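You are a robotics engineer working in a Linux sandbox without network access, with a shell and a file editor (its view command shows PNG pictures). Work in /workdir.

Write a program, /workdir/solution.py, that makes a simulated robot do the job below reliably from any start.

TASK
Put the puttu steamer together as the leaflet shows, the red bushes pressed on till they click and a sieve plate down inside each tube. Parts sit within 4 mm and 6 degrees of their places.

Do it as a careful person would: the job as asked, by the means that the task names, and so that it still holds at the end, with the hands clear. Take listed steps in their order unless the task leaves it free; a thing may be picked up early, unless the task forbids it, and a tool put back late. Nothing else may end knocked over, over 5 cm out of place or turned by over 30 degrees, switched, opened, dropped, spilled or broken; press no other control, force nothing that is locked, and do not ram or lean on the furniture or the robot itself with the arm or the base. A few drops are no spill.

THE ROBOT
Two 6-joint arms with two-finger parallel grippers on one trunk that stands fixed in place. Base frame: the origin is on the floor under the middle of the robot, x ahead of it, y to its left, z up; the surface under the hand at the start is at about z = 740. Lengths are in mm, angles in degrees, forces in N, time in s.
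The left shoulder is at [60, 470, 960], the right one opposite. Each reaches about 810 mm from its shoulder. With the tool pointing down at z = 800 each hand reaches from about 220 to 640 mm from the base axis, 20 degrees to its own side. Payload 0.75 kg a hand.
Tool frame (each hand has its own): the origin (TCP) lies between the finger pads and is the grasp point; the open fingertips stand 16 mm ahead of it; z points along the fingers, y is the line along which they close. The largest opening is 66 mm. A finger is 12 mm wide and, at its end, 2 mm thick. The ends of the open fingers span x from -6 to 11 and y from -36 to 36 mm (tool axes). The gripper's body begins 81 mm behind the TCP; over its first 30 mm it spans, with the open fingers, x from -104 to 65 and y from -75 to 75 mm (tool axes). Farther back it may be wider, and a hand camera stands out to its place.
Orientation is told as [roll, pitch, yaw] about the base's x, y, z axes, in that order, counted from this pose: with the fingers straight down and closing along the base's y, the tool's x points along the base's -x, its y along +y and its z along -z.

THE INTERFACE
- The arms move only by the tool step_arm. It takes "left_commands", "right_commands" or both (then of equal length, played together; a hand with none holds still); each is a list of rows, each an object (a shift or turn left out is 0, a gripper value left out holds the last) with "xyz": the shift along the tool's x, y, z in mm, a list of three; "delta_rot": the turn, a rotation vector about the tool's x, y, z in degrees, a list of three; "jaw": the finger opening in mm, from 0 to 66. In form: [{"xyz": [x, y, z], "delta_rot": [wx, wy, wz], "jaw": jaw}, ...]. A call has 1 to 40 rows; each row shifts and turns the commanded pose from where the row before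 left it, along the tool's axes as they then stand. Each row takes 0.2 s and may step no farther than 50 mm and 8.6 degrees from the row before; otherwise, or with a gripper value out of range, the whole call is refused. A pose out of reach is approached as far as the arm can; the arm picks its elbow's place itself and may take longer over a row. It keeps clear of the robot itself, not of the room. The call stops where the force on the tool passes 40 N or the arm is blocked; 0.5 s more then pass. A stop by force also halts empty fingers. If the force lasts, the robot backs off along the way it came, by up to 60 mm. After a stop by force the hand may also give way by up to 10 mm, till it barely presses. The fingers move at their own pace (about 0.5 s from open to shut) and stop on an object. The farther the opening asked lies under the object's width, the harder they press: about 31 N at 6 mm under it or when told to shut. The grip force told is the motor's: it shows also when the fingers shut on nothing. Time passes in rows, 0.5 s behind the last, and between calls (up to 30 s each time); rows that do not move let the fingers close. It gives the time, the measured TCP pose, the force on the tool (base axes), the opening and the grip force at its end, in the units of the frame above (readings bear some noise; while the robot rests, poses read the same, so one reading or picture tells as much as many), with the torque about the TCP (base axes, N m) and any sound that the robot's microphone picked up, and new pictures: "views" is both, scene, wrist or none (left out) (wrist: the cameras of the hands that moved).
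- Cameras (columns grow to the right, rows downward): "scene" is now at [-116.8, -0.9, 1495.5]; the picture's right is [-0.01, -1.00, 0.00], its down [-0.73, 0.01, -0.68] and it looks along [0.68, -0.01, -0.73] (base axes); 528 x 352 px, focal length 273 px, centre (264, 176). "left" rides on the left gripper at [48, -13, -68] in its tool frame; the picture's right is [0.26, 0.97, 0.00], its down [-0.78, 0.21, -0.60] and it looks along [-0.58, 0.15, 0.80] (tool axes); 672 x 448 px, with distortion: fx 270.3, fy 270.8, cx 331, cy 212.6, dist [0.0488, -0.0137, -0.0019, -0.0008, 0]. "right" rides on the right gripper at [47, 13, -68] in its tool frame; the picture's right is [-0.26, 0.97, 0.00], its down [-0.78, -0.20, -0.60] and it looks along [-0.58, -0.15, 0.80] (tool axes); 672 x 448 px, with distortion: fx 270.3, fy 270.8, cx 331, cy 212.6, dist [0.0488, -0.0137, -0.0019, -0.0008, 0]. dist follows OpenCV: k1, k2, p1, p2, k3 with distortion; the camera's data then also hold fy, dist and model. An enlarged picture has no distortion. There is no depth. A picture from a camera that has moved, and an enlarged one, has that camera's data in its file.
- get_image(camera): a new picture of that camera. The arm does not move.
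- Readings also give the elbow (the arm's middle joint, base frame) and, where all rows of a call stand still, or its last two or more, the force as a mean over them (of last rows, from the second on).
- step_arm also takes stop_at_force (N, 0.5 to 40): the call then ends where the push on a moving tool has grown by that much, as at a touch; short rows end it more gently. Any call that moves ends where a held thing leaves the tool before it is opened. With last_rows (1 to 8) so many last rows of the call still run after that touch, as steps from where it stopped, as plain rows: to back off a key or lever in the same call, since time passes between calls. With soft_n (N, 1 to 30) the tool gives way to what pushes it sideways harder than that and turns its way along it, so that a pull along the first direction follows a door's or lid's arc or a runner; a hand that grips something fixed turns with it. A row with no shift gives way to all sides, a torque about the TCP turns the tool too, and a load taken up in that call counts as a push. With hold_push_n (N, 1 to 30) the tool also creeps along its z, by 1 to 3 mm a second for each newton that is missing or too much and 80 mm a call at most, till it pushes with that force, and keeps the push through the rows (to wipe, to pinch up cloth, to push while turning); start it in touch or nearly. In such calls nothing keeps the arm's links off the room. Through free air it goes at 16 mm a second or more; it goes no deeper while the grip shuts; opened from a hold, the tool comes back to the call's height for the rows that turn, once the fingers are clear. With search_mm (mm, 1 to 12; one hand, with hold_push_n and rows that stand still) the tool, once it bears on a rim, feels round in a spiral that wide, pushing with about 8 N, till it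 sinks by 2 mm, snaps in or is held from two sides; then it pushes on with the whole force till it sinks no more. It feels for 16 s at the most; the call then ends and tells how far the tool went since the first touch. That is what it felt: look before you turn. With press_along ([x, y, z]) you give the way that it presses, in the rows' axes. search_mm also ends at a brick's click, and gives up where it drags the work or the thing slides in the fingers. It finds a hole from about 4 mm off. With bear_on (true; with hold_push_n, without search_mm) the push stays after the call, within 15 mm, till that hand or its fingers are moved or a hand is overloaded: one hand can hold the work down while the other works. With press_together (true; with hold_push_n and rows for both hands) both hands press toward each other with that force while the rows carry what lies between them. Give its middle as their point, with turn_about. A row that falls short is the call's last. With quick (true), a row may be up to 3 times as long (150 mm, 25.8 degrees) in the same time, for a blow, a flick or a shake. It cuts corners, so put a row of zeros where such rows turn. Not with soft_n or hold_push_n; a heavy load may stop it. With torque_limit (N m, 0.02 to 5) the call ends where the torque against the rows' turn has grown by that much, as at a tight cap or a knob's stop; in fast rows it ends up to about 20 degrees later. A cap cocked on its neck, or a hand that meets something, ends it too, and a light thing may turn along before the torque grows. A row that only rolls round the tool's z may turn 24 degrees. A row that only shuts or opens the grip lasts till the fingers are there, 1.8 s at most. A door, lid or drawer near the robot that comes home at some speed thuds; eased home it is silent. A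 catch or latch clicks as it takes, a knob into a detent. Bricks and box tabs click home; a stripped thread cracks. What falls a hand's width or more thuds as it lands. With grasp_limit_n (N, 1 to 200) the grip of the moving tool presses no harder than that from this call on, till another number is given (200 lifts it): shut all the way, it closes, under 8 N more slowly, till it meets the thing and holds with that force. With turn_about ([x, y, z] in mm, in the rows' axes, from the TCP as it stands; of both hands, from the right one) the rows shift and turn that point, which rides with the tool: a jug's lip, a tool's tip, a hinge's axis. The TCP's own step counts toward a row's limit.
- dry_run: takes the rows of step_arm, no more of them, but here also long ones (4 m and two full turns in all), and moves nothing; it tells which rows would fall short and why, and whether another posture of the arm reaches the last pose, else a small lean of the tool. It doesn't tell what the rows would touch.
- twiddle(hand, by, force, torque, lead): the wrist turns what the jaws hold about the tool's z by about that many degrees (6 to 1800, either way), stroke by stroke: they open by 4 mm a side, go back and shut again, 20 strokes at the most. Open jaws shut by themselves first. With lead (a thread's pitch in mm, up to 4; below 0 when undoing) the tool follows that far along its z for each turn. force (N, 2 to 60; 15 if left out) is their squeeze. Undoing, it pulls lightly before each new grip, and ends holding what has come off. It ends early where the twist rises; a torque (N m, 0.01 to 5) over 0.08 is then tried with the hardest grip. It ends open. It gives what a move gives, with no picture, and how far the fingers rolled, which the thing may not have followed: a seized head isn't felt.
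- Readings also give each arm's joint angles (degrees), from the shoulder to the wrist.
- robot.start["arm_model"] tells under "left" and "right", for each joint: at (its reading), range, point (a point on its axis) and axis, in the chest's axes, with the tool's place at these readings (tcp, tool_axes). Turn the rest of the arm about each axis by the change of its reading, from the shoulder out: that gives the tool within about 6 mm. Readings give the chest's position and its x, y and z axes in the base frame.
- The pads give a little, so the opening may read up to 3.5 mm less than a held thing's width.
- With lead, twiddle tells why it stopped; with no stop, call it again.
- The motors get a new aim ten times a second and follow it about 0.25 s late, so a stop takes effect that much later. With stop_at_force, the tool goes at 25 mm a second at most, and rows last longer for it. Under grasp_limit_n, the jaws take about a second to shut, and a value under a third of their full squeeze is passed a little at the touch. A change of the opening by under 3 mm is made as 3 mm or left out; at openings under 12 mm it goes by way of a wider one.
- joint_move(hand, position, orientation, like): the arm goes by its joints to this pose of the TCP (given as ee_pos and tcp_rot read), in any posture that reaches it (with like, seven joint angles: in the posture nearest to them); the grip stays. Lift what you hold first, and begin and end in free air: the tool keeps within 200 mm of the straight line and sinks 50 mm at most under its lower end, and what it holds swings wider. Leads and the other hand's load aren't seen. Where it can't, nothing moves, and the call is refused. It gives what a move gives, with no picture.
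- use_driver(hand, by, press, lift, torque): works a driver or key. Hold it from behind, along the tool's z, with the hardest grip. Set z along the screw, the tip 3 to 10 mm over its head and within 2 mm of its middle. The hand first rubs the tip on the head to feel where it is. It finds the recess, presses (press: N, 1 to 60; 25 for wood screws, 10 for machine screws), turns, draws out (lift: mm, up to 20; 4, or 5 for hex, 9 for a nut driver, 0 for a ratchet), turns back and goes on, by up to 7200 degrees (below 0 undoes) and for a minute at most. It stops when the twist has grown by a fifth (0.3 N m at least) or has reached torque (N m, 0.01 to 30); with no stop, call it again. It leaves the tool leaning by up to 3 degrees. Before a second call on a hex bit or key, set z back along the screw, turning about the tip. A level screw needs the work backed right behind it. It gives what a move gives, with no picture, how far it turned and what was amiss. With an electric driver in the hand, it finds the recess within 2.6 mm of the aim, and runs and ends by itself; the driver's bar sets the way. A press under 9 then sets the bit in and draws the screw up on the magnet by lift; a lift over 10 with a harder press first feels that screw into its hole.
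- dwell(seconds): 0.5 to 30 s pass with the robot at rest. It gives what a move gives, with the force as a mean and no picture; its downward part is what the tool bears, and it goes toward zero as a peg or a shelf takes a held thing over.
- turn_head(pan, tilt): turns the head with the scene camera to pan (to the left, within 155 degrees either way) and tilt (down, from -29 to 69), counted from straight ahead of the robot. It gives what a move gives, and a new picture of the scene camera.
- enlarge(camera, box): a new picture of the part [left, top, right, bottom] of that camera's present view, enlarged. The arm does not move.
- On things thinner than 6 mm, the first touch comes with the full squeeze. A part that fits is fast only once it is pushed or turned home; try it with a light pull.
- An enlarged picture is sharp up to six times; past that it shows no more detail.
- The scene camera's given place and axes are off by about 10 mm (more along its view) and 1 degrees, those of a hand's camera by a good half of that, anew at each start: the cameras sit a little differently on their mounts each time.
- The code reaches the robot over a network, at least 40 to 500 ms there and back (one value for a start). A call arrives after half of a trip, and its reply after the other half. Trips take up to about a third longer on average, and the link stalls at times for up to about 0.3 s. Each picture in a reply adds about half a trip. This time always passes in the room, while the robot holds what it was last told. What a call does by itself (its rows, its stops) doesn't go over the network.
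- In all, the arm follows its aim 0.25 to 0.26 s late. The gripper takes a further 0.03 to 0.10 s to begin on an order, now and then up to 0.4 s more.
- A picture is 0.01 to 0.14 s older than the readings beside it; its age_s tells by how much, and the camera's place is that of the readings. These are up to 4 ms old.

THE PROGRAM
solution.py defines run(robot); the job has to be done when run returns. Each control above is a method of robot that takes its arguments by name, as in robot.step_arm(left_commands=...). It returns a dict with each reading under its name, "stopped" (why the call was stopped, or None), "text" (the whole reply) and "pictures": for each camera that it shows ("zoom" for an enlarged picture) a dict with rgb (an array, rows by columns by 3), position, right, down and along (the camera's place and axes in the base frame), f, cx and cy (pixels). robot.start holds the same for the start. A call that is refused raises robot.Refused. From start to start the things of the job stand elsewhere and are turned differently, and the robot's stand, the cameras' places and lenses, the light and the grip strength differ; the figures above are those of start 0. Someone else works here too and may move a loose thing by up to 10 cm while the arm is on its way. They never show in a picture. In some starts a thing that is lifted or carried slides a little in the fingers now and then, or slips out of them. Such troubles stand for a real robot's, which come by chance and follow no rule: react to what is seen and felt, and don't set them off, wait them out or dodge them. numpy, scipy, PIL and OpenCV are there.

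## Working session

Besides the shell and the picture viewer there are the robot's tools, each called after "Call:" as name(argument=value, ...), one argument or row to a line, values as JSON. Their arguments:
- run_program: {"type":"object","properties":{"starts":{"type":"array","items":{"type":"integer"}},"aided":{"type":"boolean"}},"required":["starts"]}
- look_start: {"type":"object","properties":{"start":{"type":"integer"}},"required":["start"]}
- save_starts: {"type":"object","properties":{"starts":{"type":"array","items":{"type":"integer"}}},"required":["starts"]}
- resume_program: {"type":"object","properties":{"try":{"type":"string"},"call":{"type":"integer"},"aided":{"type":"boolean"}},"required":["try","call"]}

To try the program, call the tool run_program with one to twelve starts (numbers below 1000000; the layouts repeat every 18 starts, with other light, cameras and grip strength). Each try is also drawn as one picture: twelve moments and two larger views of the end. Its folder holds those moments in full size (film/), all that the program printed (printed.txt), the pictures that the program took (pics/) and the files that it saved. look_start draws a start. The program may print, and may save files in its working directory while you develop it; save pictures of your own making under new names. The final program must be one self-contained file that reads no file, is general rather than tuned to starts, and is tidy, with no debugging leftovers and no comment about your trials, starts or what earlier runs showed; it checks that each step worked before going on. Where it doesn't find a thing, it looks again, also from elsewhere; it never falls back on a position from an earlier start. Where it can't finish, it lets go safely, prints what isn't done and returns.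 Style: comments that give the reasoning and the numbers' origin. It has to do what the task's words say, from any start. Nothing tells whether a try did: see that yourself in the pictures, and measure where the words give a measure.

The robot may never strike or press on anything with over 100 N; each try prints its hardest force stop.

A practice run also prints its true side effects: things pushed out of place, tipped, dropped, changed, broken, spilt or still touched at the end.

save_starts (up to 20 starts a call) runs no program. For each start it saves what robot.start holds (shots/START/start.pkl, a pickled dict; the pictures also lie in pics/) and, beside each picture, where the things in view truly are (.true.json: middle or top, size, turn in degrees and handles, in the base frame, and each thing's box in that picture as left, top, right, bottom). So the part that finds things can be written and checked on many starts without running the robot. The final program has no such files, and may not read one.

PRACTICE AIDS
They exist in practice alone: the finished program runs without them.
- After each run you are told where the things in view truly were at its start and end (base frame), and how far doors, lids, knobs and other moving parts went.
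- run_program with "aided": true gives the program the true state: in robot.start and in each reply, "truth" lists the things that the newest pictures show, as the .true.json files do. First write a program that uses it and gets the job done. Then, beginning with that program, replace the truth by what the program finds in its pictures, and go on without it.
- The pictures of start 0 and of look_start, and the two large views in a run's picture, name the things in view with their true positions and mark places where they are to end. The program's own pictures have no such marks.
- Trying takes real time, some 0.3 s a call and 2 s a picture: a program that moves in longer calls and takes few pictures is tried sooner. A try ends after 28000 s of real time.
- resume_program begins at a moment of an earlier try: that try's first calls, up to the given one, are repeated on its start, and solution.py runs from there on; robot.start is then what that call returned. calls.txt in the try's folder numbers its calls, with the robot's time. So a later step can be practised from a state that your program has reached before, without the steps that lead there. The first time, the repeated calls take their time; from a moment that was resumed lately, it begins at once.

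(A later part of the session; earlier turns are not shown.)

```bash
cd /workdir/dev; cat src/10_base.py src/20_shapes.py src/30_view.py
```

```text
"""Puts the puttu steamer together in the leaflet's order: lid, bushes, tubes, sieves, caps.

The parts fit with under 2 mm of play, while the arms' readings are off by degrees. So the
program first calibrates arms and cameras on the parts themselves, by fitting the parts' known
edges to pictures, and keeps refining that fit. Before each fitting it measures the held part
and its seat in the same pictures, lowers the part in closed loop, and then checks the result.

Units are mm, degrees and N. A pose is a 4 x 4 matrix, in the base frame unless told otherwise.
"""
from collections import namedtuple
from contextlib import suppress
from itertools import product

import cv2
import numpy as np
from scipy.spatial.distance import cdist
from scipy.spatial.transform import Rotation


class Trouble(Exception):
    """A step did not work out; the caller looks again and tries anew."""


# ------------------------------------------------------------------------------------ geometry

X, Y, Z = np.eye(3)


def turn(vector):
    """Rotation matrix of a rotation vector in degrees."""
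    return cv2.Rodrigues(np.radians(vector, dtype=float))[0]


def turn_vector(rotation):
    return Rotation.from_matrix(rotation).as_rotvec(degrees=True)


def pose(position=(0, 0, 0), rotation=None):
    matrix = np.eye(4)
    matrix[:3, 3] = position
    if rotation is not None:
        matrix[:3, :3] = rotation
    return matrix


def inverse(matrix):
    return pose(-matrix[:3, 3] @ matrix[:3, :3], matrix[:3, :3].T)


def raised(matrix, height):
    return pose(height * Z) @ matrix


def carry(matrix, points):
    return points @ matrix[:3, :3].T + matrix[:3, 3]


def lean_of(matrix):
    """Angle between a pose's z axis and the vertical."""
    return np.degrees(np.arccos(np.clip(matrix[2, 2], -1, 1)))


def bearing(vector):
    return np.degrees(np.arctan2(vector[1], vector[0]))


def wrap(angle):
    return (angle + 180) % 360 - 180


def unit(vectors):
    return vectors / (np.linalg.norm(vectors, axis=-1, keepdims=True) + 1e-12)


# ----------------------------------------------------------------------------------- the robot

TABLE = 740.0
DECK_FRONT, DECK_TOP = 175.0, 833.0  # the plate that the arms stand on
SIDES = ("left", "right")
SHOULDERS = {"left": np.array([60.0, 470, 960]), "right": np.array([60.0, -470, 960])}
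FINGERS_DOWN = np.diag([-1.0, 1, -1])
# From arm_model, with all joints at zero: each joint's axis, the link behind it and its range.
# The model's third joint is fixed and left out here.
AXES = (-Z, Y, Y, -Z, Y, -Z)
LINKS = (0 * Z, 59.5 * X + 300 * Z, 300 * Z, 0 * Z, 0 * Z, 199.75 * Z)
# The ranges are drawn in: off the stops, off the folded elbow that brings the hand to the shoulder,
# and off the stretched elbow and the straight wrist, where the joints move much for little way.
RANGES = np.array([(-166, 166), (-95, 61), (30, 147), (-150, 150), (14, 116), (-166, 166)])
OPEN = 66.0


def tool_at(position, yaw, tilt, lean=0.0):
    """Tool pose with the fingers tilted from straight down toward the bearing yaw."""
    return pose(position, turn(yaw * Z) @ turn(-tilt * Y) @ turn(lean * X) @ FINGERS_DOWN)


def angles_of(tool):
    """Yaw, tilt and lean, as tool_at takes them."""
    return Rotation.from_matrix(tool[:3, :3] @ FINGERS_DOWN).as_euler("ZYX", True) * (1, -1, 1)


def read_tool(side, joints):
    """The tool pose that the robot reads at these joint readings."""
    matrix = pose(SHOULDERS[side])
    for axis, link, angle in zip(AXES, LINKS, joints):
        matrix = matrix @ pose(rotation=turn(angle * axis)) @ pose(link)
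    return matrix


def read_joints(side, tool):
    """Inverse of read_tool, elbow up. Out of reach it gives the stretched arm."""
    wrist = carry(tool, -LINKS[5]) - SHOULDERS[side]
    upper, fore, span = np.linalg.norm([LINKS[1], LINKS[2], wrist], axis=1)
    cosines = np.array([upper**2 - fore**2, fore**2 - upper**2]) + span**2
    inner, outer = np.degrees(np.arccos(np.clip(cosines / (2 * span) / (upper, fore), -1, 1)))
    slope = bearing([wrist[2], np.hypot(*wrist[:2])])
    waist = -bearing(wrist)
    shoulder = slope - inner - bearing(LINKS[1][::-2])
    hand = (turn(-waist * Z) @ turn((slope + outer) * Y)).T @ tool[:3, :3]
    return np.array([waist, shoulder, slope + outer - shoulder, -bearing(hand[:, 2]),
                     lean_of(hand), -bearing(hand[2] * (-1, 1, 1))])


def leeway(joints):
    """How far each joint is from the nearer end of its range."""
    return np.ptp(RANGES, axis=1) / 2 - np.abs(joints - RANGES.mean(1))


def hand_balls(jaw):
    """Balls (x, y, z, radius) that fill the hand, in the tool frame; sizes as seen from the side."""
    balls = []
    for z, radius in ((14.5, 1.5), (10, 2), (4, 3), (-4, 4.6), (-15, 6.6), (-30, 9.5),
                      (-48, 10.5), (-66, 10.5)):
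        half = min(26, 4.5 + 0.44 * (16 - z)) - radius  # the fingers flare toward their roots
        balls += [(3.5 + x * half, y * (jaw / 2 + radius), z, radius)
                  for x, y in product((-1, -0.33, 0.33, 1), (-1, 1))]
    balls += [(x, y, -87, 14) for x, y in product((-16, 2, 20), range(-63, 64, 21))]  # rail
    balls += [(55, y, -77, 14) for y in (-15, 15)]  # hand camera
    balls += [(x, y, z, 18) for (x, z), y in product(((-89, -108), (-68, -117), (-45, -118)),
                                                     (-9, 9))]  # block across from the camera
    balls += [(-10, 0, -113, 25), (0, 0, -150, 38), (0, 0, -180, 36), (0, 0, -205, 36)]  # wrist
    return np.array(balls)


def arm_balls(side, joints, tool, hand):
    """The hand's balls at that tool pose, and those of forearm and upper arm."""
    shoulder = SHOULDERS[side]
    elbow = shoulder + turn(-joints[0] * Z) @ turn(joints[1] * Y) @ LINKS[1]
    links = np.vstack([np.linspace(carry(tool, -LINKS[5]), elbow, 11),
                       np.linspace(elbow, shoulder, 8)])
    radii = np.r_[hand[:, 3], np.full(10, 33), np.full(9, 48)]
    return np.c_[np.vstack([carry(tool, hand[:, :3]), links]), radii]


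# ----------------------------------------------------------------------------------- the parts
# Each part is told in its own frame: the origin in the middle of its foot, z up. The sizes were
# measured on close pictures. Only edges are listed that show in any light; the bare steel sides
# mirror the table and hardly show.

BRIGHT, WARM = 0, 1  # what changes across an edge: the brightness, or red against green and blue
# A circle; fall is the way (outward, upward) in which the cue falls across it. Some show only on
# the side that is NEAR the camera, or FAR from it.
NEAR, FAR = 1, -1
Ring = namedtuple("Ring", "radius height cue fall side at", defaults=[0, (0, 0)])
# The two outlines of a cone from (radius, height) low to high; fall is +1 outward, -1 inward.
Flank = namedtuple("Flank", "low high cue fall")
Line = namedtuple("Line", "start end cue fall")
# patches: groups of edges that are sought as one. skins: (at, profile) of surfaces of revolution
# that hide things. bulk: (at, inner radius, outer radius, from height, to height) to keep off.
Shape = namedtuple("Shape", "name patches skins bulk yaws", defaults=[(), (), (0,)])

MIDDLE = (0, 0)
NOZZLES = [tuple(46.9 * turn(angle * Z)[:2, 0]) for angle in (90, 210, 330)]

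POT = Shape(
    "pot",
    [[Ring(83.3, 79.5, BRIGHT, (1, 0)), Ring(80.1, 79.5, BRIGHT, (-1, 0))]],
    [(MIDDLE, [(0, 0), (72, 0), (86, 14), (91, 35), (83, 79), (80.4, 79)])],
    [(MIDDLE, 0, 91, 0, 60), (MIDDLE, 80, 87, 60, 80)])
LID = Shape(
    "lid",
    [[Ring(85, 10.4, BRIGHT, (1, 0))],
     [Ring(8.5, 12, BRIGHT, (0, 1)), Ring(10.8, 40, BRIGHT, (-1, 0), FAR),
      Flank((8.5, 12), (10.8, 40), BRIGHT, -1)]]
    + [[Ring(12.15, 27, BRIGHT, (-1, 0), at=at)] for at in NOZZLES],
    [(MIDDLE, [(84.5, 6), (84.5, 10.2), (8.2, 11.5), (10.5, 40), (0, 40)])]
    + [(at, [(14.5, 10.4), (14.5, 26), (0, 26)]) for at in NOZZLES],
    [(MIDDLE, 0, 85, 0, 12), (MIDDLE, 0, 11, 10, 44)] + [(at, 0, 15, 10, 27) for at in NOZZLES],
    range(0, 120, 4))
BUSH = Shape(
    "bush",
    [[Ring(24.2, 2.5, WARM, (1, 0)), Ring(24.3, 13.3, WARM, (1, 0), FAR),
      Ring(23.6, 13.2, BRIGHT, (1, 0), NEAR), Ring(14.9, 2.2, WARM, (-1, 0)),
      Ring(15.4, 14, BRIGHT, (-1, 0)), Flank((24.4, 1.5), (24.4, 12.8), WARM, 1)]],
    [(MIDDLE, [(15.6, 1.5), (24.1, 1.5), (24.1, 12.8), (22.2, 14.5), (16.8, 14.5), (15.6, 13.5),
               (15.6, 1.5)])],
    [(MIDDLE, 15, 24.5, 0, 15)])
TUBE = Shape(
    "tube",
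    [[Ring(25.9, 124.3, BRIGHT, (-1, 0)), Ring(28.3, 124.3, BRIGHT, (1, 0))],
     [Ring(29, 55.4, BRIGHT, (0, 1), NEAR), Ring(27.9, 94.9, BRIGHT, (0, -1), NEAR),
      Flank((29, 55.4), (29, 94.8), BRIGHT, -1)],
     [Ring(19.6, 18, BRIGHT, (-1, 0))]],
    [(MIDDLE, [(27.5, 0), (27.5, 124), (26.4, 124), (26.4, 0)])],
    [(MIDDLE, 26, 28, 0, 125), (MIDDLE, 0, 29, 0, 95)])
SIEVE = Shape(
    "sieve",
    [[Ring(24.4, 2, WARM, (-1, 0))], [Ring(5.1, 113.4, BRIGHT, (1, 0), FAR)]],
    [(MIDDLE, [(23.7, 1.8), (2, 1.8), (2, 101), (6.2, 101), (6.2, 113), (0, 113)])],
    [(MIDDLE, 0, 24.2, 0, 2), (MIDDLE, 0, 6.5, 0, 114)])
CAP = Shape(
    "cap",
    [[Ring(27.1, 19.5, BRIGHT, (1, 0)), Ring(7.9, 22.5, BRIGHT, (0, 1)),
      Ring(9.9, 36.3, BRIGHT, (-1, 0), FAR), Flank((7.9, 22.5), (9.9, 36.3), BRIGHT, -1)]],
    [(MIDDLE, [(31.5, 0), (31.5, 10), (26.8, 19.3), (7.6, 22.3), (9.6, 36.3), (0, 36.3)])],
    [(MIDDLE, 0, 32, 0, 21), (MIDDLE, 0, 10, 20, 40)])
# The leaflet's board, which leans back; its frame stands under the middle of its lower edge.
BOARD_WIDTH, BOARD_TOP, BOARD_DEPTH = 420.0, 135 * X + 265 * Z, 193.0
LEAFLET = Shape(
    "leaflet",
    [[Line(-BOARD_WIDTH / 2 * Y, BOARD_WIDTH / 2 * Y, BRIGHT, -X)]
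     + [Line(way * BOARD_WIDTH / 2 * Y, way * BOARD_WIDTH / 2 * Y + 0.4 * BOARD_TOP, BRIGHT, way * Y)
        for way in (-1, 1)]],
    yaws=range(-40, 41, 2))


KIT = ((POT, 1), (LID, 1), (BUSH, 3), (TUBE, 3), (CAP, 3), (SIEVE, 3))


def size_of(shape):
    """A part's radius and height."""
    return np.max([(outer, top) for _, _, outer, _, top in shape.bulk], 0)


def fingertips(jaw):
    """The outline of the fingers' ends as their own camera sees it, in the tool frame: front, tip
    and back, triangulated at several openings. The second figure counts from the pad outward."""
    lines = (((8.05, 1.76, 16), (12.3, 10.07, -4), -X), ((8, 0.2, 16), (-0.5, 0.05, 15.65), -Z),
             ((-2, 0.17, 14), (-9.1, 2.12, -6), X))
    return Shape("fingertips", [
        [Line(*(np.array([start, end]) + jaw / 2 * Y) * (1, way, 1), BRIGHT, fall)
         for start, end, fall in lines] for way in (-1, 1)])


def edge_points(edge, eye, scale):
    """Points along an edge as seen from eye, some 4 px apart (scale is in px per mm), with their
    tangents and the way that the cue falls."""
    if isinstance(edge, Ring):
        angles = np.linspace(0, 2 * np.pi, int(np.clip(1.5 * edge.radius * scale, 24, 80)), False)
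        out = np.outer(np.cos(angles), X) + np.outer(np.sin(angles), Y)
        out = out[edge.side * (out[:, :2] @ (eye[:2] - edge.at) - edge.radius) >= 0]
        return np.c_[edge.radius * out + (*edge.at, edge.height),
                     np.outer(out[:, 0], Y) - np.outer(out[:, 1], X),
                     edge.fall[0] * out + edge.fall[1] * Z]
    if isinstance(edge, Line):
        run = edge.end - edge.start
        count = int(np.clip(np.linalg.norm(run) * scale / 4, 3, 30))
        points = edge.start + np.outer(np.linspace(0.1, 0.9, count), run)
        return np.c_[points, np.tile(np.r_[unit(run), edge.fall], (count, 1))]
    (r0, h0), (r1, h1) = edge.low, edge.high
    cosine = (r0 + (r1 - r0) / (h1 - h0) * (eye[2] - h0)) / np.hypot(*eye[:2])
    lines = [np.empty((0, 9))]
    for way in (-1, 1) if abs(cosine) < 0.9 else ():
        out = turn((bearing(eye) + way * np.degrees(np.arccos(cosine))) * Z)[:, 0]
        line = Line(r0 * out + h0 * Z, r1 * out + h1 * Z, edge.cue, edge.fall * out)
        lines.append(edge_points(line, eye, scale))
    return np.vstack(lines)


def behind_skins(shape, points, eye):
    """Which points the shape hides from eye; all in the shape's frame."""
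    hidden = np.zeros(len(points), bool)
    length = np.linalg.norm(eye - points, axis=1, keepdims=True)
    ray = (eye - points) / length
    for at, profile in shape.skins:
        # Each piece of the profile is a cone; a flat one is given a tiny rise.
        start = points - (*at, 0)
        (r0, h0), (r1, h1) = np.transpose(profile[:-1]), np.transpose(profile[1:])
        h1 = h1 + 0.01 * (h0 == h1)
        slope = (r1 - r0) / (h1 - h0)
        radius, growth = r0 + slope * (start[:, 2:] - h0), slope * ray[:, 2:]
        a = (ray[:, :2] ** 2).sum(1, keepdims=True) - growth**2
        b = (start[:, :2] * ray[:, :2]).sum(1, keepdims=True) - radius * growth
        c = (start[:, :2] ** 2).sum(1, keepdims=True) - radius**2
        with np.errstate(all="ignore"):
            for way in (-1, 1):
                along = (way * np.sqrt(b * b - a * c) - b) / a
                height = start[:, 2:] + along * ray[:, 2:]
                hidden |= ((along > 0.7) & (along < length)
                           & ((height - h0) * (height - h1) < 0)).any(1)
    return hidden


def behind_balls(balls, points, eye):
    length = np.linalg.norm(points - eye, axis=1, keepdims=True)
    centres = balls[:, :3] - eye
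    along = ((points - eye) / length) @ centres.T
    nearest = np.clip(along, 0, length)
    return ((centres**2).sum(1) + nearest * (nearest - 2 * along) < balls[:, 3] ** 2).any(1)


# ------------------------------------------------------------------------------------ pictures

def camera_pose(picture):
    left, _, right = np.linalg.svd(np.transpose([picture[k] for k in ("right", "down", "along")]))
    return pose(picture["position"], left @ right)


class View:
    """A picture with its lens, and the state of the arms when it was taken."""

    BINS = 16
    # Steps of the two cues per px that count as a sure edge.
    FULL_STEP = (0.06, 0.025)

    def __init__(self, picture, camera, joints, jaws):
        self.camera, self.joints, self.jaws = camera, joints, jaws
        self.focal = np.array([picture["f"], picture.get("fy", picture["f"])])
        self.centre = np.array([picture["cx"], picture["cy"]]) - 0.5  # counted from pixel middles
        self.distortion = picture.get("dist")
        self.size = np.array(picture["rgb"].shape[1::-1])
        # Logarithms make both cues blind to exposure and colour cast; the 14 tames dark grain.
        red, green, blue = np.log(
            cv2.GaussianBlur(picture["rgb"].astype(np.float32), (0, 0), 0.8) + 14).transpose(2, 0, 1)
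        self.cues = np.dstack([(red + green + blue) / 3, red - (green + blue) / 2]) / np.float32(
            self.FULL_STEP)
        self.maps = {}

    def project(self, points):
        """Pixels of points that are given in the camera's frame."""
        flat = points[..., :2] / np.maximum(points[..., 2:], 1)
        if self.distortion is not None:
            k1, k2, p1, p2, _ = self.distortion
            square = np.minimum((flat**2).sum(-1, keepdims=True), 2.6)  # beyond lies no picture
            flat = (flat * (1 + k1 * square + k2 * square**2 + 2 * flat @ [[p2], [p1]])
                    + square * (p2, p1))
        return flat * self.focal + self.centre

    def inside(self, pixels):
        return ((pixels > 3) & (pixels < self.size - 4)).all(-1)

    def edge_map(self, cue, direction):
        """For each pixel, how surely (0 to 255) within 2 px of it the cue rises in that direction."""
        if (cue, direction) not in self.maps:
            if cue not in self.maps:
                self.maps[cue] = [cv2.Sobel(self.cues[..., cue], cv2.CV_32F, *order, scale=1 / 8)
                                  for order in ((1, 0), (0, 1))]
            dx, dy = self.maps[cue]
            cos, sin = turn(direction * 360 / self.BINS * Z)[:2, 0].tolist()
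            rise = dx * cos + dy * sin - 1.5 * np.abs(dy * cos - dx * sin)
            spread = cv2.dilate((np.clip(rise, 0, 1) * 255).astype(np.uint8), np.ones((3, 3)))
            self.maps[cue, direction] = cv2.blur(spread, (3, 3))
        return self.maps[cue, direction]

    def edge_maps(self, edges):
        directions = np.round(bearing(edges.normal.T) * self.BINS / 360).astype(int) % self.BINS
        return [self.edge_map(*key) for key in zip(edges.cue.tolist(), directions.tolist())]

    def shift_scores(self, edges, reach):
        """For each shift of the edges by up to reach px, how many of their points meet an edge."""
        size = 2 * reach + 1
        scores = np.zeros((size, size), np.float32)
        for edge_map, (u, v) in zip(self.edge_maps(edges), np.round(edges.pixel).astype(int) - reach):
            window = edge_map[max(v, 0):v + size, max(u, 0):u + size]
            scores[max(-v, 0):, max(-u, 0):][:window.shape[0], :window.shape[1]] += window
        return scores / 255

    def nearest_edges(self, edges, reach):
        """How far along its normal each point's true edge lies, in px, and how sure that is."""
        steps = np.arange(-reach - 1, reach + 2)
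        across = edges.normal[:, ::-1] * (1, -1)
        profile = 0
        for aside in (-1.5, 0, 1.5):
            at = ((edges.pixel + aside * across)[:, None]
                  + steps[:, None] * edges.normal[:, None]).astype(np.float32)
            profile += cv2.remap(self.cues, at, None, cv2.INTER_LINEAR,
                                 borderMode=cv2.BORDER_REPLICATE) / 3
        rows = np.arange(len(edges))
        profile = profile[rows, :, edges.cue]
        # Back from the logarithm, which would draw each edge toward its dark side.
        light = np.exp(profile * self.FULL_STEP[BRIGHT])
        light /= light.mean(1, keepdims=True) * self.FULL_STEP[BRIGHT]
        profile = np.where(edges.cue[:, None] == BRIGHT, light, profile)
        rise = (profile[:, 2:] - profile[:, :-2]) / 2
        peaks = np.where((rise[:, 1:-1] >= rise[:, :-2]) & (rise[:, 1:-1] > rise[:, 2:]),
                         np.maximum(rise[:, 1:-1], 0), 0)
        best = (peaks * np.exp(-2 * (steps[2:-2] / reach) ** 2)).argmax(1)
        before, peak, after = (rise[rows, best + k] for k in range(3))
        offset = steps[2:-2][best] + (before - after) / 2 / np.minimum(before - 2 * peak + after, -1e-6)
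        sure = np.clip(1.5 * peaks[rows, best] - 0.25, 0, 1)
        return np.where(sure > 0, offset, 0), sure


class Edges:
    """The edge points of a shape at a place, as a camera at eye would show them."""

    def __init__(self, shape, place, view, eye):
        to_camera = inverse(eye) @ place
        seen_from = inverse(to_camera)[:3, 3]
        scale = view.focal[0] / np.linalg.norm(seen_from - 40 * Z)
        rows = [(edge_points(edge, seen_from, scale), edge.cue, number)
                for number, patch in enumerate(shape.patches) for edge in patch]
        points, tangents, falls = np.split(np.vstack([row[0] for row in rows]), 3, axis=1)
        self.cue, self.patch = np.repeat([row[1:] for row in rows],
                                         [len(row[0]) for row in rows], axis=0).T
        self.point = carry(place, points)
        self.pixel = view.project(carry(to_camera, points))
        # slope[i] holds how point i's pixel changes with its place in the base frame.
        self.slope = np.stack([view.project(carry(inverse(eye), self.point + 0.1 * axis)) - self.pixel
                               for axis in (X, Y, Z)], axis=2) / 0.1
        along, fall = (np.einsum("nij,nj->ni", self.slope, vectors @ place[:3, :3].T)
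                       for vectors in (tangents, falls))
        normal = unit(along[:, ::-1] * (1, -1))
        self.normal = normal * -np.sign((normal * fall).sum(1, keepdims=True))  # the cue rises
        self.ahead = carry(to_camera, points)[:, 2] > 20

    def __len__(self):
        return len(self.point)

    def only(self, which):
        some = object.__new__(Edges)
        some.__dict__ = {name: values[which] for name, values in vars(self).items()}
        return some

    def twist_slope(self):
        """How each pixel changes with a small shift and a small turn about the base's origin."""
        return np.concatenate([self.slope, np.cross(self.point[:, None], self.slope)], axis=2)
```

```bash
cd /workdir/dev; cat src/40_scene.py src/50_plan.py
```

```text
# -------------------------------------------------------------------- what is where, and how surely

class Frame:
    """A pose relative to a parent frame, perhaps through a joint, that is known only roughly.
    Its six errors (three shifts, three turns, in its own axes) are part of the scene's state."""

    def __init__(self, scene, parent, local, spread, joint=None):
        self.parent, self.local, self.joint = parent, local, joint
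        self.errors = slice(6 * len(scene.frames), 6 * len(scene.frames) + 6)
        scene.frames.append(self)
        scene.covariance = np.pad(scene.covariance, (0, 6))
        scene.loosen(self, spread)

    def chain(self, joints=None):
        """The frames from the base to this one, each with its pose."""
        chain = self.parent.chain(joints) if self.parent else []
        above = chain[-1][1] if chain else np.eye(4)
        if self.joint:
            side, number = self.joint
            above = above @ pose(rotation=turn(joints[side][number] * AXES[number]))
        return chain + [(self, above @ self.local)]

    def pose(self, joints=None):
        return self.chain(joints)[-1][1]

    def twists(self, joints, size):
        """How each error of the scene shifts this frame and turns it about the base's origin."""
        twists = np.zeros((6, size))
        for frame, place in self.chain(joints):
            twists[:, frame.errors] = twist_of(place)
        return twists


def twist_of(place):
    axes = place[:3, :3]
    return np.block([[axes, np.radians(np.cross(place[:3, 3], axes.T).T)],
                     [np.zeros((3, 3)), np.radians(axes)]])


class Thing(Frame):
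    """A part or the leaflet. Its parent is None on the table, a hand's grip, or what it sits on."""

    def __init__(self, scene, shape, place, spread):
        super().__init__(scene, None, place, spread)
        self.shape, self.squash, self.home = shape, np.eye(4), False
        scene.things.append(self)


def on_table(shift, yaw=0):
    """The spread of something that stands flat."""
    return shift, shift, 0.2, 0.1, 0.1, yaw


class Sight(namedtuple("Sight", "due found")):
    """How many of a thing's edge points should have shown in some views, and how many did."""

    @property
    def share(self):
        return self.found / max(self.due, 15)

    @property
    def gone(self):
        return self.due >= 20 and self.share < 0.3


class Scene:
    """One joint estimate of the things' places and of the errors of the arms and cameras: a
    Kalman filter whose measurements are the things' edges in pictures."""

    # What one picture can tell about a thing at best, as the shapes are no more exact than that.
    SHAPE_SPREAD = np.array([0.2, 0.2, 0.3, 0.25, 0.25, 0.25])
    # The readings' errors as the robot's description gives them, laid on the frame before each
    # joint: some mm at the base and the fingers, degrees in the joints and most in the wrist.
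    ARM_SPREADS = ((4, 4, 4, 0.1, 0.1, 1.5), (0, 0, 0, 0, 1.5, 0), (0.5, 0.5, 0.5, 0, 1.5, 0),
                   (0.5, 0.5, 0.5, 0, 0, 4), (0, 0, 0, 0, 3, 0), (0, 0, 0, 0, 0, 4),
                   (2, 2, 3, 0, 0, 0))

    def __init__(self, head, mounts):
        self.frames, self.things, self.covariance = [], [], np.zeros((0, 0))
        self.cameras = {"scene": Frame(self, None, head, (6, 6, 10, 1, 1, 1))}
        self.tools, self.grips = {}, {}
        for side in SIDES:
            frame = Frame(self, None, pose(SHOULDERS[side]), self.ARM_SPREADS[0])
            for number, link in enumerate(LINKS):
                frame = Frame(self, frame, pose(link), self.ARM_SPREADS[number + 1], (side, number))
            self.tools[side] = frame
            self.cameras[side] = Frame(self, frame, mounts[side], (4, 4, 7, 0.6, 0.6, 0.6))
            self.grips[side] = Frame(self, frame, np.eye(4), np.zeros(6))

    def loosen(self, frame, spread):
        """The frame may have moved by about so much."""
        self.covariance[frame.errors, frame.errors] += np.diag(np.square(spread))

    def put(self, frame, parent, local, spread):
        """The frame is known anew, whatever was known of it before."""
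        frame.parent, frame.local = parent, local
        self.covariance[frame.errors] = self.covariance[:, frame.errors] = 0
        self.loosen(frame, spread)

    def correct(self, errors):
        for frame in self.frames:
            error = errors[frame.errors]
            frame.local = frame.local @ pose(error[:3], turn(error[3:]))

    def of(self, shape):
        return [thing for thing in self.things if thing.shape is shape]

    def loose(self):
        return [thing for thing in self.things if thing.parent is None and thing.shape is not LEAFLET]

    def forget(self, thing):
        """The thing is not where it was believed to be, and so neither is what sat on it."""
        self.things.remove(thing)
        for other in [other for other in self.things if other.parent is thing]:
            self.forget(other)

    def missing(self):
        """The shapes of which some part is not known to be anywhere."""
        return [shape for shape, count in KIT if len(self.of(shape)) < count]

    def robot_balls(self, side, joints, jaw):
        return arm_balls(side, joints[side], self.tools[side].pose(joints), hand_balls(jaw))

    def hidden(self, joints, jaws, eye, points):
        """Which points lie behind the things, the arms or the deck."""
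        with np.errstate(all="ignore"):
            share = (DECK_FRONT + 2 - points[:, 0]) / (eye[0] - points[:, 0])
            hidden = (share > 0) & (share < 1) & (
                points[:, 2] + share * (eye[2] - points[:, 2]) < DECK_TOP + 2)
        for side in SIDES:
            balls = self.robot_balls(side, joints, jaws[side])
            balls[:, 3] = 1.1 * balls[:, 3] + 1  # to close the gaps between them
            outside = np.linalg.norm(balls[:, :3] - eye, axis=1) > balls[:, 3] + 4
            hidden |= behind_balls(balls[outside], points, eye)
        for thing in self.things:
            if thing.shape.skins:
                place = thing.pose(joints)
                radius, top = size_of(thing.shape)
                bound = np.r_[carry(place, top / 2 * Z), np.hypot(radius, top / 2)]
                near = ~hidden & behind_balls(bound[None], points, eye)
                hidden[near] = behind_skins(thing.shape, carry(inverse(place), points[near]),
                                            carry(inverse(place), eye))
        return hidden

    def sights(self, views, fingers):
        """For each thing in each view: its visible edges, and how the errors move it there."""
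        sights, size = [], len(self.covariance)
        for view in views:
            camera = self.cameras[view.camera]
            eye = camera.pose(view.joints)
            shown = []
            for thing in self.things:
                edges = Edges(thing.shape, thing.pose(view.joints) @ thing.squash, view, eye)
                shown.append((thing, edges.only(edges.ahead & view.inside(edges.pixel))))
            hidden = self.hidden(view.joints, view.jaws, eye[:3, 3],
                                 np.vstack([edges.point for _, edges in shown]))
            masks = np.split(~hidden, np.cumsum([len(edges) for _, edges in shown]))
            shown = [(thing, edges.only(mask)) for (thing, edges), mask in zip(shown, masks)]
            if fingers and view.camera in SIDES:
                tool = self.tools[view.camera]
                edges = Edges(fingertips(view.jaws[view.camera]), tool.pose(view.joints), view, eye)
                shown.append((tool, edges.only(view.inside(edges.pixel))))
            camera_twists = camera.twists(view.joints, size)
            sights += [(view, frame, edges, frame.twists(view.joints, size) - camera_twists)
                       for frame, edges in shown if len(edges) >= 10]
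        return sights

    def match(self, views, fingers):
        """Brings the estimate within a pixel or two of the views, from as far off as its spread
        allows. Each patch is sought over its whole range; the patches are then taken one by one,
        each narrowing the range of the rest. Several are tried as the first."""
        slopes, maps, noises = [], [], []
        for view, _, edges, twists in self.sights(views, fingers):
            for number in np.unique(edges.patch):
                patch = edges.only(edges.patch == number)
                if len(patch) >= 10:
                    slope = patch.twist_slope().mean(0) @ twists
                    spread = np.sqrt(np.diag(slope @ self.covariance @ slope.T).max())
                    found = view.shift_scores(patch, int(min(3.5 * spread + 3, 90)))
                    slopes.append(slope)
                    # About a third of a patch's points meet some edge by chance.
                    maps.append((found - 0.35 * len(patch)) * min(1, 50 / len(patch)))
                    # An arc or a line tells little along itself.
                    noises.append(np.linalg.inv(patch.normal.T @ patch.normal / len(patch)
                                                + 0.002 * np.eye(2)))
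        if not maps:
            return
        gain = self.covariance @ np.vstack(slopes).T
        spreads = np.vstack(slopes) @ gain
        order = list(np.argsort([-scores.max() for scores in maps]))
        tries = [take_in_turn([first] + [n for n in order if n != first], maps, noises, spreads)
                 for first in order[:5]]
        self.correct(gain @ max(tries, key=lambda one: one[0])[1])

    def fit(self, views, search=True, fingers=False, since=None):
        """Takes the views into the estimate. Gives a Sight for each thing. With since, a state
        from snapshot, all that was learned after it is replaced by these views."""
        places, covariance = since or self.snapshot()
        if search:
            self.match(views, fingers)
        size = len(covariance)
        for reach in (5, 4, 3, 2, 2):
            weight, pull, counts = np.zeros((size, size)), np.zeros(size), {}
            for view, frame, edges, twists in self.sights(views, fingers):
                offset, sure = view.nearest_edges(edges, reach)
                counts[frame] = counts.get(frame, 0) + np.array(
                    [len(edges), (sure * (np.abs(offset) < 1)).sum()])
                slope = np.einsum("ni,nij->nj", edges.normal, edges.twist_slope())
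                # Edges are good to half a pixel; those that lie far off belong to something else.
                weighted = slope.T * sure / (1 + (3 * offset / reach) ** 2) ** 2 / 0.5**2
                slack = twist_of(frame.pose(view.joints)) * self.SHAPE_SPREAD
                weighted = np.linalg.solve(np.eye(6) + weighted @ slope @ slack @ slack.T, weighted)
                weight += twists.T @ (weighted @ slope) @ twists
                pull += twists.T @ (weighted @ offset)
            moves = np.array([inverse(old) @ frame.local for old, frame in zip(places, self.frames)])
            moved = np.c_[moves[:, :3, 3], turn_vector(moves[:, :3, :3])].ravel()
            after = np.linalg.solve(np.eye(size) + covariance @ weight, covariance)
            self.correct(after @ (pull + weight @ moved) - moved)
        self.covariance = (after + after.T) / 2
        return {thing: Sight(*counts.get(thing, (0, 0))) for thing in self.things}

    def snapshot(self):
        return [frame.local for frame in self.frames], self.covariance.copy()

    def restore(self, snapshot):
        places, covariance = snapshot
        self.covariance = covariance.copy()
        for frame, place in zip(self.frames, places):
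            frame.local = place

    def fit_doubting(self, views, doubts):
        """As fit. But each doubt (frame, spread, thing) says that this frame may have jumped by so
        much; that is taken as true if clearly more of that thing's edges are then found."""
        start = self.snapshot()
        best = self.fit(views), self.snapshot()
        for frame, spread, thing in doubts:
            if best[0][thing].share < 0.7:
                self.restore(start)
                self.loosen(frame, spread)
                sights = self.fit(views)
                if sights[thing].share > max(1.3 * best[0][thing].share, 0.4):
                    debug("jumped", thing.shape.name, best[0][thing], sights[thing])
                    best = sights, self.snapshot()
        self.restore(best[1])
        return best[0]

    def scan(self, view, shape, box, step, yaws=None, height=TABLE):
        """Slides a shape over a box (x from, x to, y from, y to) of the table. Gives the best
        places as (share of its edges found, pose), the best first."""
        eye = self.cameras[view.camera].pose(view.joints)
        to_camera, found = inverse(eye), []
        # Over a block of 12 x 12 steps the same edges show, and run the same way.
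        offsets = np.array(list(product(np.arange(-5.5, 6) * step, repeat=2))) @ [X, Y]
        blocks = [np.arange(low + 6 * step, high + 6 * step, 12 * step)
                  for low, high in (box[:2], box[2:])]
        for x, y, yaw in product(*blocks, yaws or shape.yaws):
            place = pose((x, y, height), turn(yaw * Z))
            edges = Edges(shape, place, view, eye)
            edges = edges.only(~behind_skins(shape, carry(inverse(place), edges.point),
                                             carry(inverse(place), eye[:3, 3])))
            if not (edges.ahead.all() and view.inside(edges.pixel).any()):
                continue
            pixels = view.project(carry(to_camera, edges.point)[:, None] + offsets @ eye[:3, :3])
            pixels = np.clip(pixels + 0.5, 0, view.size - 1).astype(int)
            shares = np.mean([edge_map[at[:, 1], at[:, 0]]
                              for edge_map, at in zip(view.edge_maps(edges), pixels)], axis=0) / 255
            found.append((shares.max(), pose(offsets[shares.argmax()]) @ place))
        return sorted(found, key=lambda one: -one[0])


def take_in_turn(order, maps, noises, spreads):
    """Gives each patch in turn its likeliest shift, given those before it. Returns the total
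    evidence, and weights w such that spreads @ w are the shifts that all patches then have."""
    total, taken, shifts = 0, [], []
    expected, left = np.zeros(len(spreads)), spreads.copy()
    noise = np.zeros_like(spreads)
    for number in order:
        rows = [2 * number, 2 * number + 1]
        noise[np.ix_(rows, rows)] = noises[number]
        spread = left[np.ix_(rows, rows)] + noises[number]
        (a, b), (_, c) = sharpness = np.linalg.inv(spread)
        steps = np.arange(len(maps[number])) - len(maps[number]) // 2
        du, dv = steps - expected[rows[0]], steps[:, None] - expected[rows[1]]
        evidence = maps[number] - (a * du**2 + 2 * b * du * dv + c * dv**2) / 2
        v, u = np.unravel_index(evidence.argmax(), evidence.shape)
        # The wider the range, the likelier a match by chance.
        worth = evidence[v, u] - np.log(np.linalg.det(spread) / np.linalg.det(noises[number])) / 2
        if worth > 0:
            gain = left[:, rows] @ sharpness
            expected += gain @ (steps[[u, v]] - expected[rows])
            left -= gain @ left[rows]
            total, taken, shifts = total + worth, taken + rows, shifts + list(steps[[u, v]])
    weights = np.zeros(len(spreads))
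    weights[taken] = np.linalg.solve((spreads + noise)[np.ix_(taken, taken)], shifts)
    return total, weights


# ------------------------------------------------------------------------------- keeping clear

class Obstacles:
    """All that one arm has to keep off, as upright hollow cylinders, boxes and balls."""

    def __init__(self, scene, joints, jaws, side, without=()):
        rings = [(pose((*shoulder[:2], 0)), 0, 70, DECK_TOP, 990) for shoulder in SHOULDERS.values()]
        # (pose, low corner, high corner): the deck, the table, the trunk and the wall to the right.
        # While a part is missing, it may stand anywhere on the table.
        floor = TABLE + max([size_of(shape)[1] for shape in scene.missing()], default=0)
        boxes = [(np.eye(4), (-400, -650, DECK_TOP - 60), (DECK_FRONT, 650, DECK_TOP)),
                 (np.eye(4), (0, -2000, 0), (2000, 2000, floor)),
                 (np.eye(4), (-400, -280, 0), (20, 280, 2000)),
                 (np.eye(4), (0, -2000, 0), (2000, -650, 2000))]
        for thing in scene.things:
            if thing in without:
                continue
            place = thing.pose(joints)
            rings += [(place @ pose((*at, 0)), *sizes) for at, *sizes in thing.shape.bulk]
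            if thing.shape is LEAFLET:
                board = place @ pose(rotation=turn(bearing(BOARD_TOP[::-2]) * Y))
                half, length = BOARD_WIDTH / 2 + 5, np.linalg.norm(BOARD_TOP)
                boxes += [(board, (-5, -half, 0), (60, half, length + 5)),
                          (place, (BOARD_TOP[0] / 2, -half, 0), (BOARD_DEPTH, half, BOARD_TOP[2] / 2))]
        self.ring_frames, self.box_frames = (np.array([inverse(one[0]) for one in group])
                                             for group in (rings, boxes))
        inner, outer, low, high = np.transpose([ring[1:] for ring in rings])
        inner = np.where(inner > 0, inner, -outer)
        self.ring_low, self.ring_high = np.c_[inner, low][:, None], np.c_[outer, high][:, None]
        self.box_low, self.box_high = (np.array([box[n] for box in boxes])[:, None] for n in (1, 2))
        self.loose_top = max([floor] + [TABLE + size_of(thing.shape)[1] for thing in scene.loose()])
        self.count = len(boxes) + len(rings) + 1
        other = other_side(side)
        self.other_arm = scene.robot_balls(other, joints, jaws[other])

    def gaps(self, balls):
        """The gap between the balls and each obstacle: the deck's first, the other arm's last."""
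        in_rings, in_boxes = (balls[:, :3] @ frames[:, :3, :3].transpose(0, 2, 1) + frames[:, None, :3, 3]
                              for frames in (self.ring_frames, self.box_frames))
        in_rings = np.dstack([np.hypot(in_rings[..., 0], in_rings[..., 1]), in_rings[..., 2]])
        gaps = []
        for points, low, high in ((in_boxes, self.box_low, self.box_high),
                                  (in_rings, self.ring_low, self.ring_high)):
            beyond = np.maximum(low - points, points - high)
            distance = np.linalg.norm(np.maximum(beyond, 0), axis=2) + np.minimum(beyond.max(2), 0)
            gaps.append((distance - balls[:, 3]).min(1))
        between = cdist(balls[:, :3], self.other_arm[:, :3]) - balls[:, 3:] - self.other_arm[:, 3]
        return np.r_[gaps[0], gaps[1], between.min() - 20]  # the robot wants room between its arms


def other_side(side):
    return SIDES[side == "left"]


def outline_balls(shape):
    """Small balls on the outside of a part, in its own frame."""
    return np.array([(*(at + outer * turn(angle * Z)[:2, 0]), height, 1)
                     for at, _, outer, low, high in shape.bulk
                     for angle in np.linspace(0, 360, int(6 + outer / 3), False)
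                     for height in np.linspace(low, high, int(2 + (high - low) / 50))])


class Planner:
    """Finds the ways of one arm, with the given opening and load, among the obstacles."""

    def __init__(self, arm, obstacles, jaw, load=None):
        self.arm, self.obstacles = arm, obstacles
        self.hand = hand_balls(jaw) if load is None else np.vstack([hand_balls(jaw), load])

    def gaps(self, tool, slack=0):
        """The gaps at a tool pose, or None if the joints would pass their ranges plus slack."""
        joints = self.arm.joints_for(tool)
        if leeway(joints).min() < -slack:
            return None
        side = self.arm.side
        gaps = self.obstacles.gaps(arm_balls(side, joints, tool, self.hand)[:-8])
        if gaps[0] < 60:
            # The robot itself keeps some 15 mm off its deck, and goes by its readings for that.
            as_read = arm_balls(side, joints, read_tool(side, joints), self.hand)[:-8]
            gaps[0] = min(gaps[0], self.obstacles.gaps(as_read)[0] - 12)
        return gaps

    def gaps_over(self, tool, heights):
        """The least gaps at these heights over a tool pose, or None if one is out of range."""
        gaps = []
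        for height in heights:
            gaps.append(self.gaps(raised(tool, height)))
            if gaps[-1] is None:
                return None
        return np.min(gaps, axis=0)

    def margins(self, margin):
        """That margin to all but the deck, to which the gap has one already."""
        return np.r_[8, np.full(self.obstacles.count - 1, margin)]

    def clear(self, tool, margin, slack=0):
        gaps = self.gaps(tool, slack)
        return gaps is not None and (gaps >= margin).all()

    def polar(self, tool):
        """Reach, bearing, height and the tool's angles, about the shoulder. Straight lines in
        these terms are the arm's natural arcs, and keep a held part upright."""
        offset = tool[:3, 3] - SHOULDERS[self.arm.side]
        yaw, tilt, lean = angles_of(tool)
        return np.array([np.hypot(*offset[:2]), bearing(offset), tool[2, 3],
                         wrap(yaw - bearing(offset)), tilt, lean])

    def leg(self, start, end):
        """Tool poses from start to end, both polar, at most 28 mm and 7 degrees apart."""
        reach, swing, rise, yaw, tilt, lean = end - start
        length = np.linalg.norm([reach, np.radians(swing) * max(start[0], end[0]), rise])
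        count = int(max(length / 28, np.linalg.norm([swing + yaw, tilt, lean]) / 7)) + 1
        shoulder = SHOULDERS[self.arm.side] * (1, 1, 0)
        return [tool_at(shoulder + turn(swing * Z) @ (reach, 0, height), swing + yaw, tilt, lean)
                for reach, swing, height, yaw, tilt, lean in np.linspace(start, end, count + 1)[1:]]

    def way(self, start, goal, margin):
        """Tool poses that lead from start to goal with margin, or as much as the ends have; or None."""
        ends = [self.gaps(start, slack=180), self.gaps(goal, slack=5)]
        if ends[1] is None:
            return None
        margins = np.minimum(margin, np.min(ends, axis=0) - 1)
        first, last = self.polar(start), self.polar(goal)
        # Loose parts may have been moved unseen, so a way that passes over them all is best.
        hang = max((self.hand[:, 3] - self.hand[:, :3] @ tool[2, :3]).max() for tool in (start, goal))
        for stops in self.detours(first, last, self.obstacles.loose_top + hang + 25):
            stops = [first, *stops, last]
            tools = [tool for a, b in zip(stops, stops[1:]) for tool in self.leg(a, b)]
            # Every fourth pose first: most ways that fail, fail over a stretch.
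            if all(self.clear(tool, margins, slack=8) for n in (2, 0, 1, 3) for tool in tools[n::4]):
                return tools
        return None

    @staticmethod
    def detours(first, last, cruise):
        low = min(first[2], last[2])
        if low > cruise or np.abs(first - last)[:2].max() < 3:
            yield []
        heights = sorted(np.arange(low + 15, 1230, 30), key=lambda z: abs(z - cruise) + 500 * (z < cruise))
        for height, nearer in product(heights, (0, 50, 120)):
            yield [np.r_[end[0] - nearer * (end[0] > 400), end[1], max(end[2], height), end[3:]]
                   for end in (first, last)]
        yield []
        random = np.random.default_rng(0)
        for _ in range(300):
            yield [first + share * (last - first) + random.normal((-20, 0, 70, 0, 0, 0),
                                                                  (70, 12, 60, 15, 0, 0))
                   for share in np.sort(random.uniform(-0.2, 1.2, 2)).clip(0, 1)]
```

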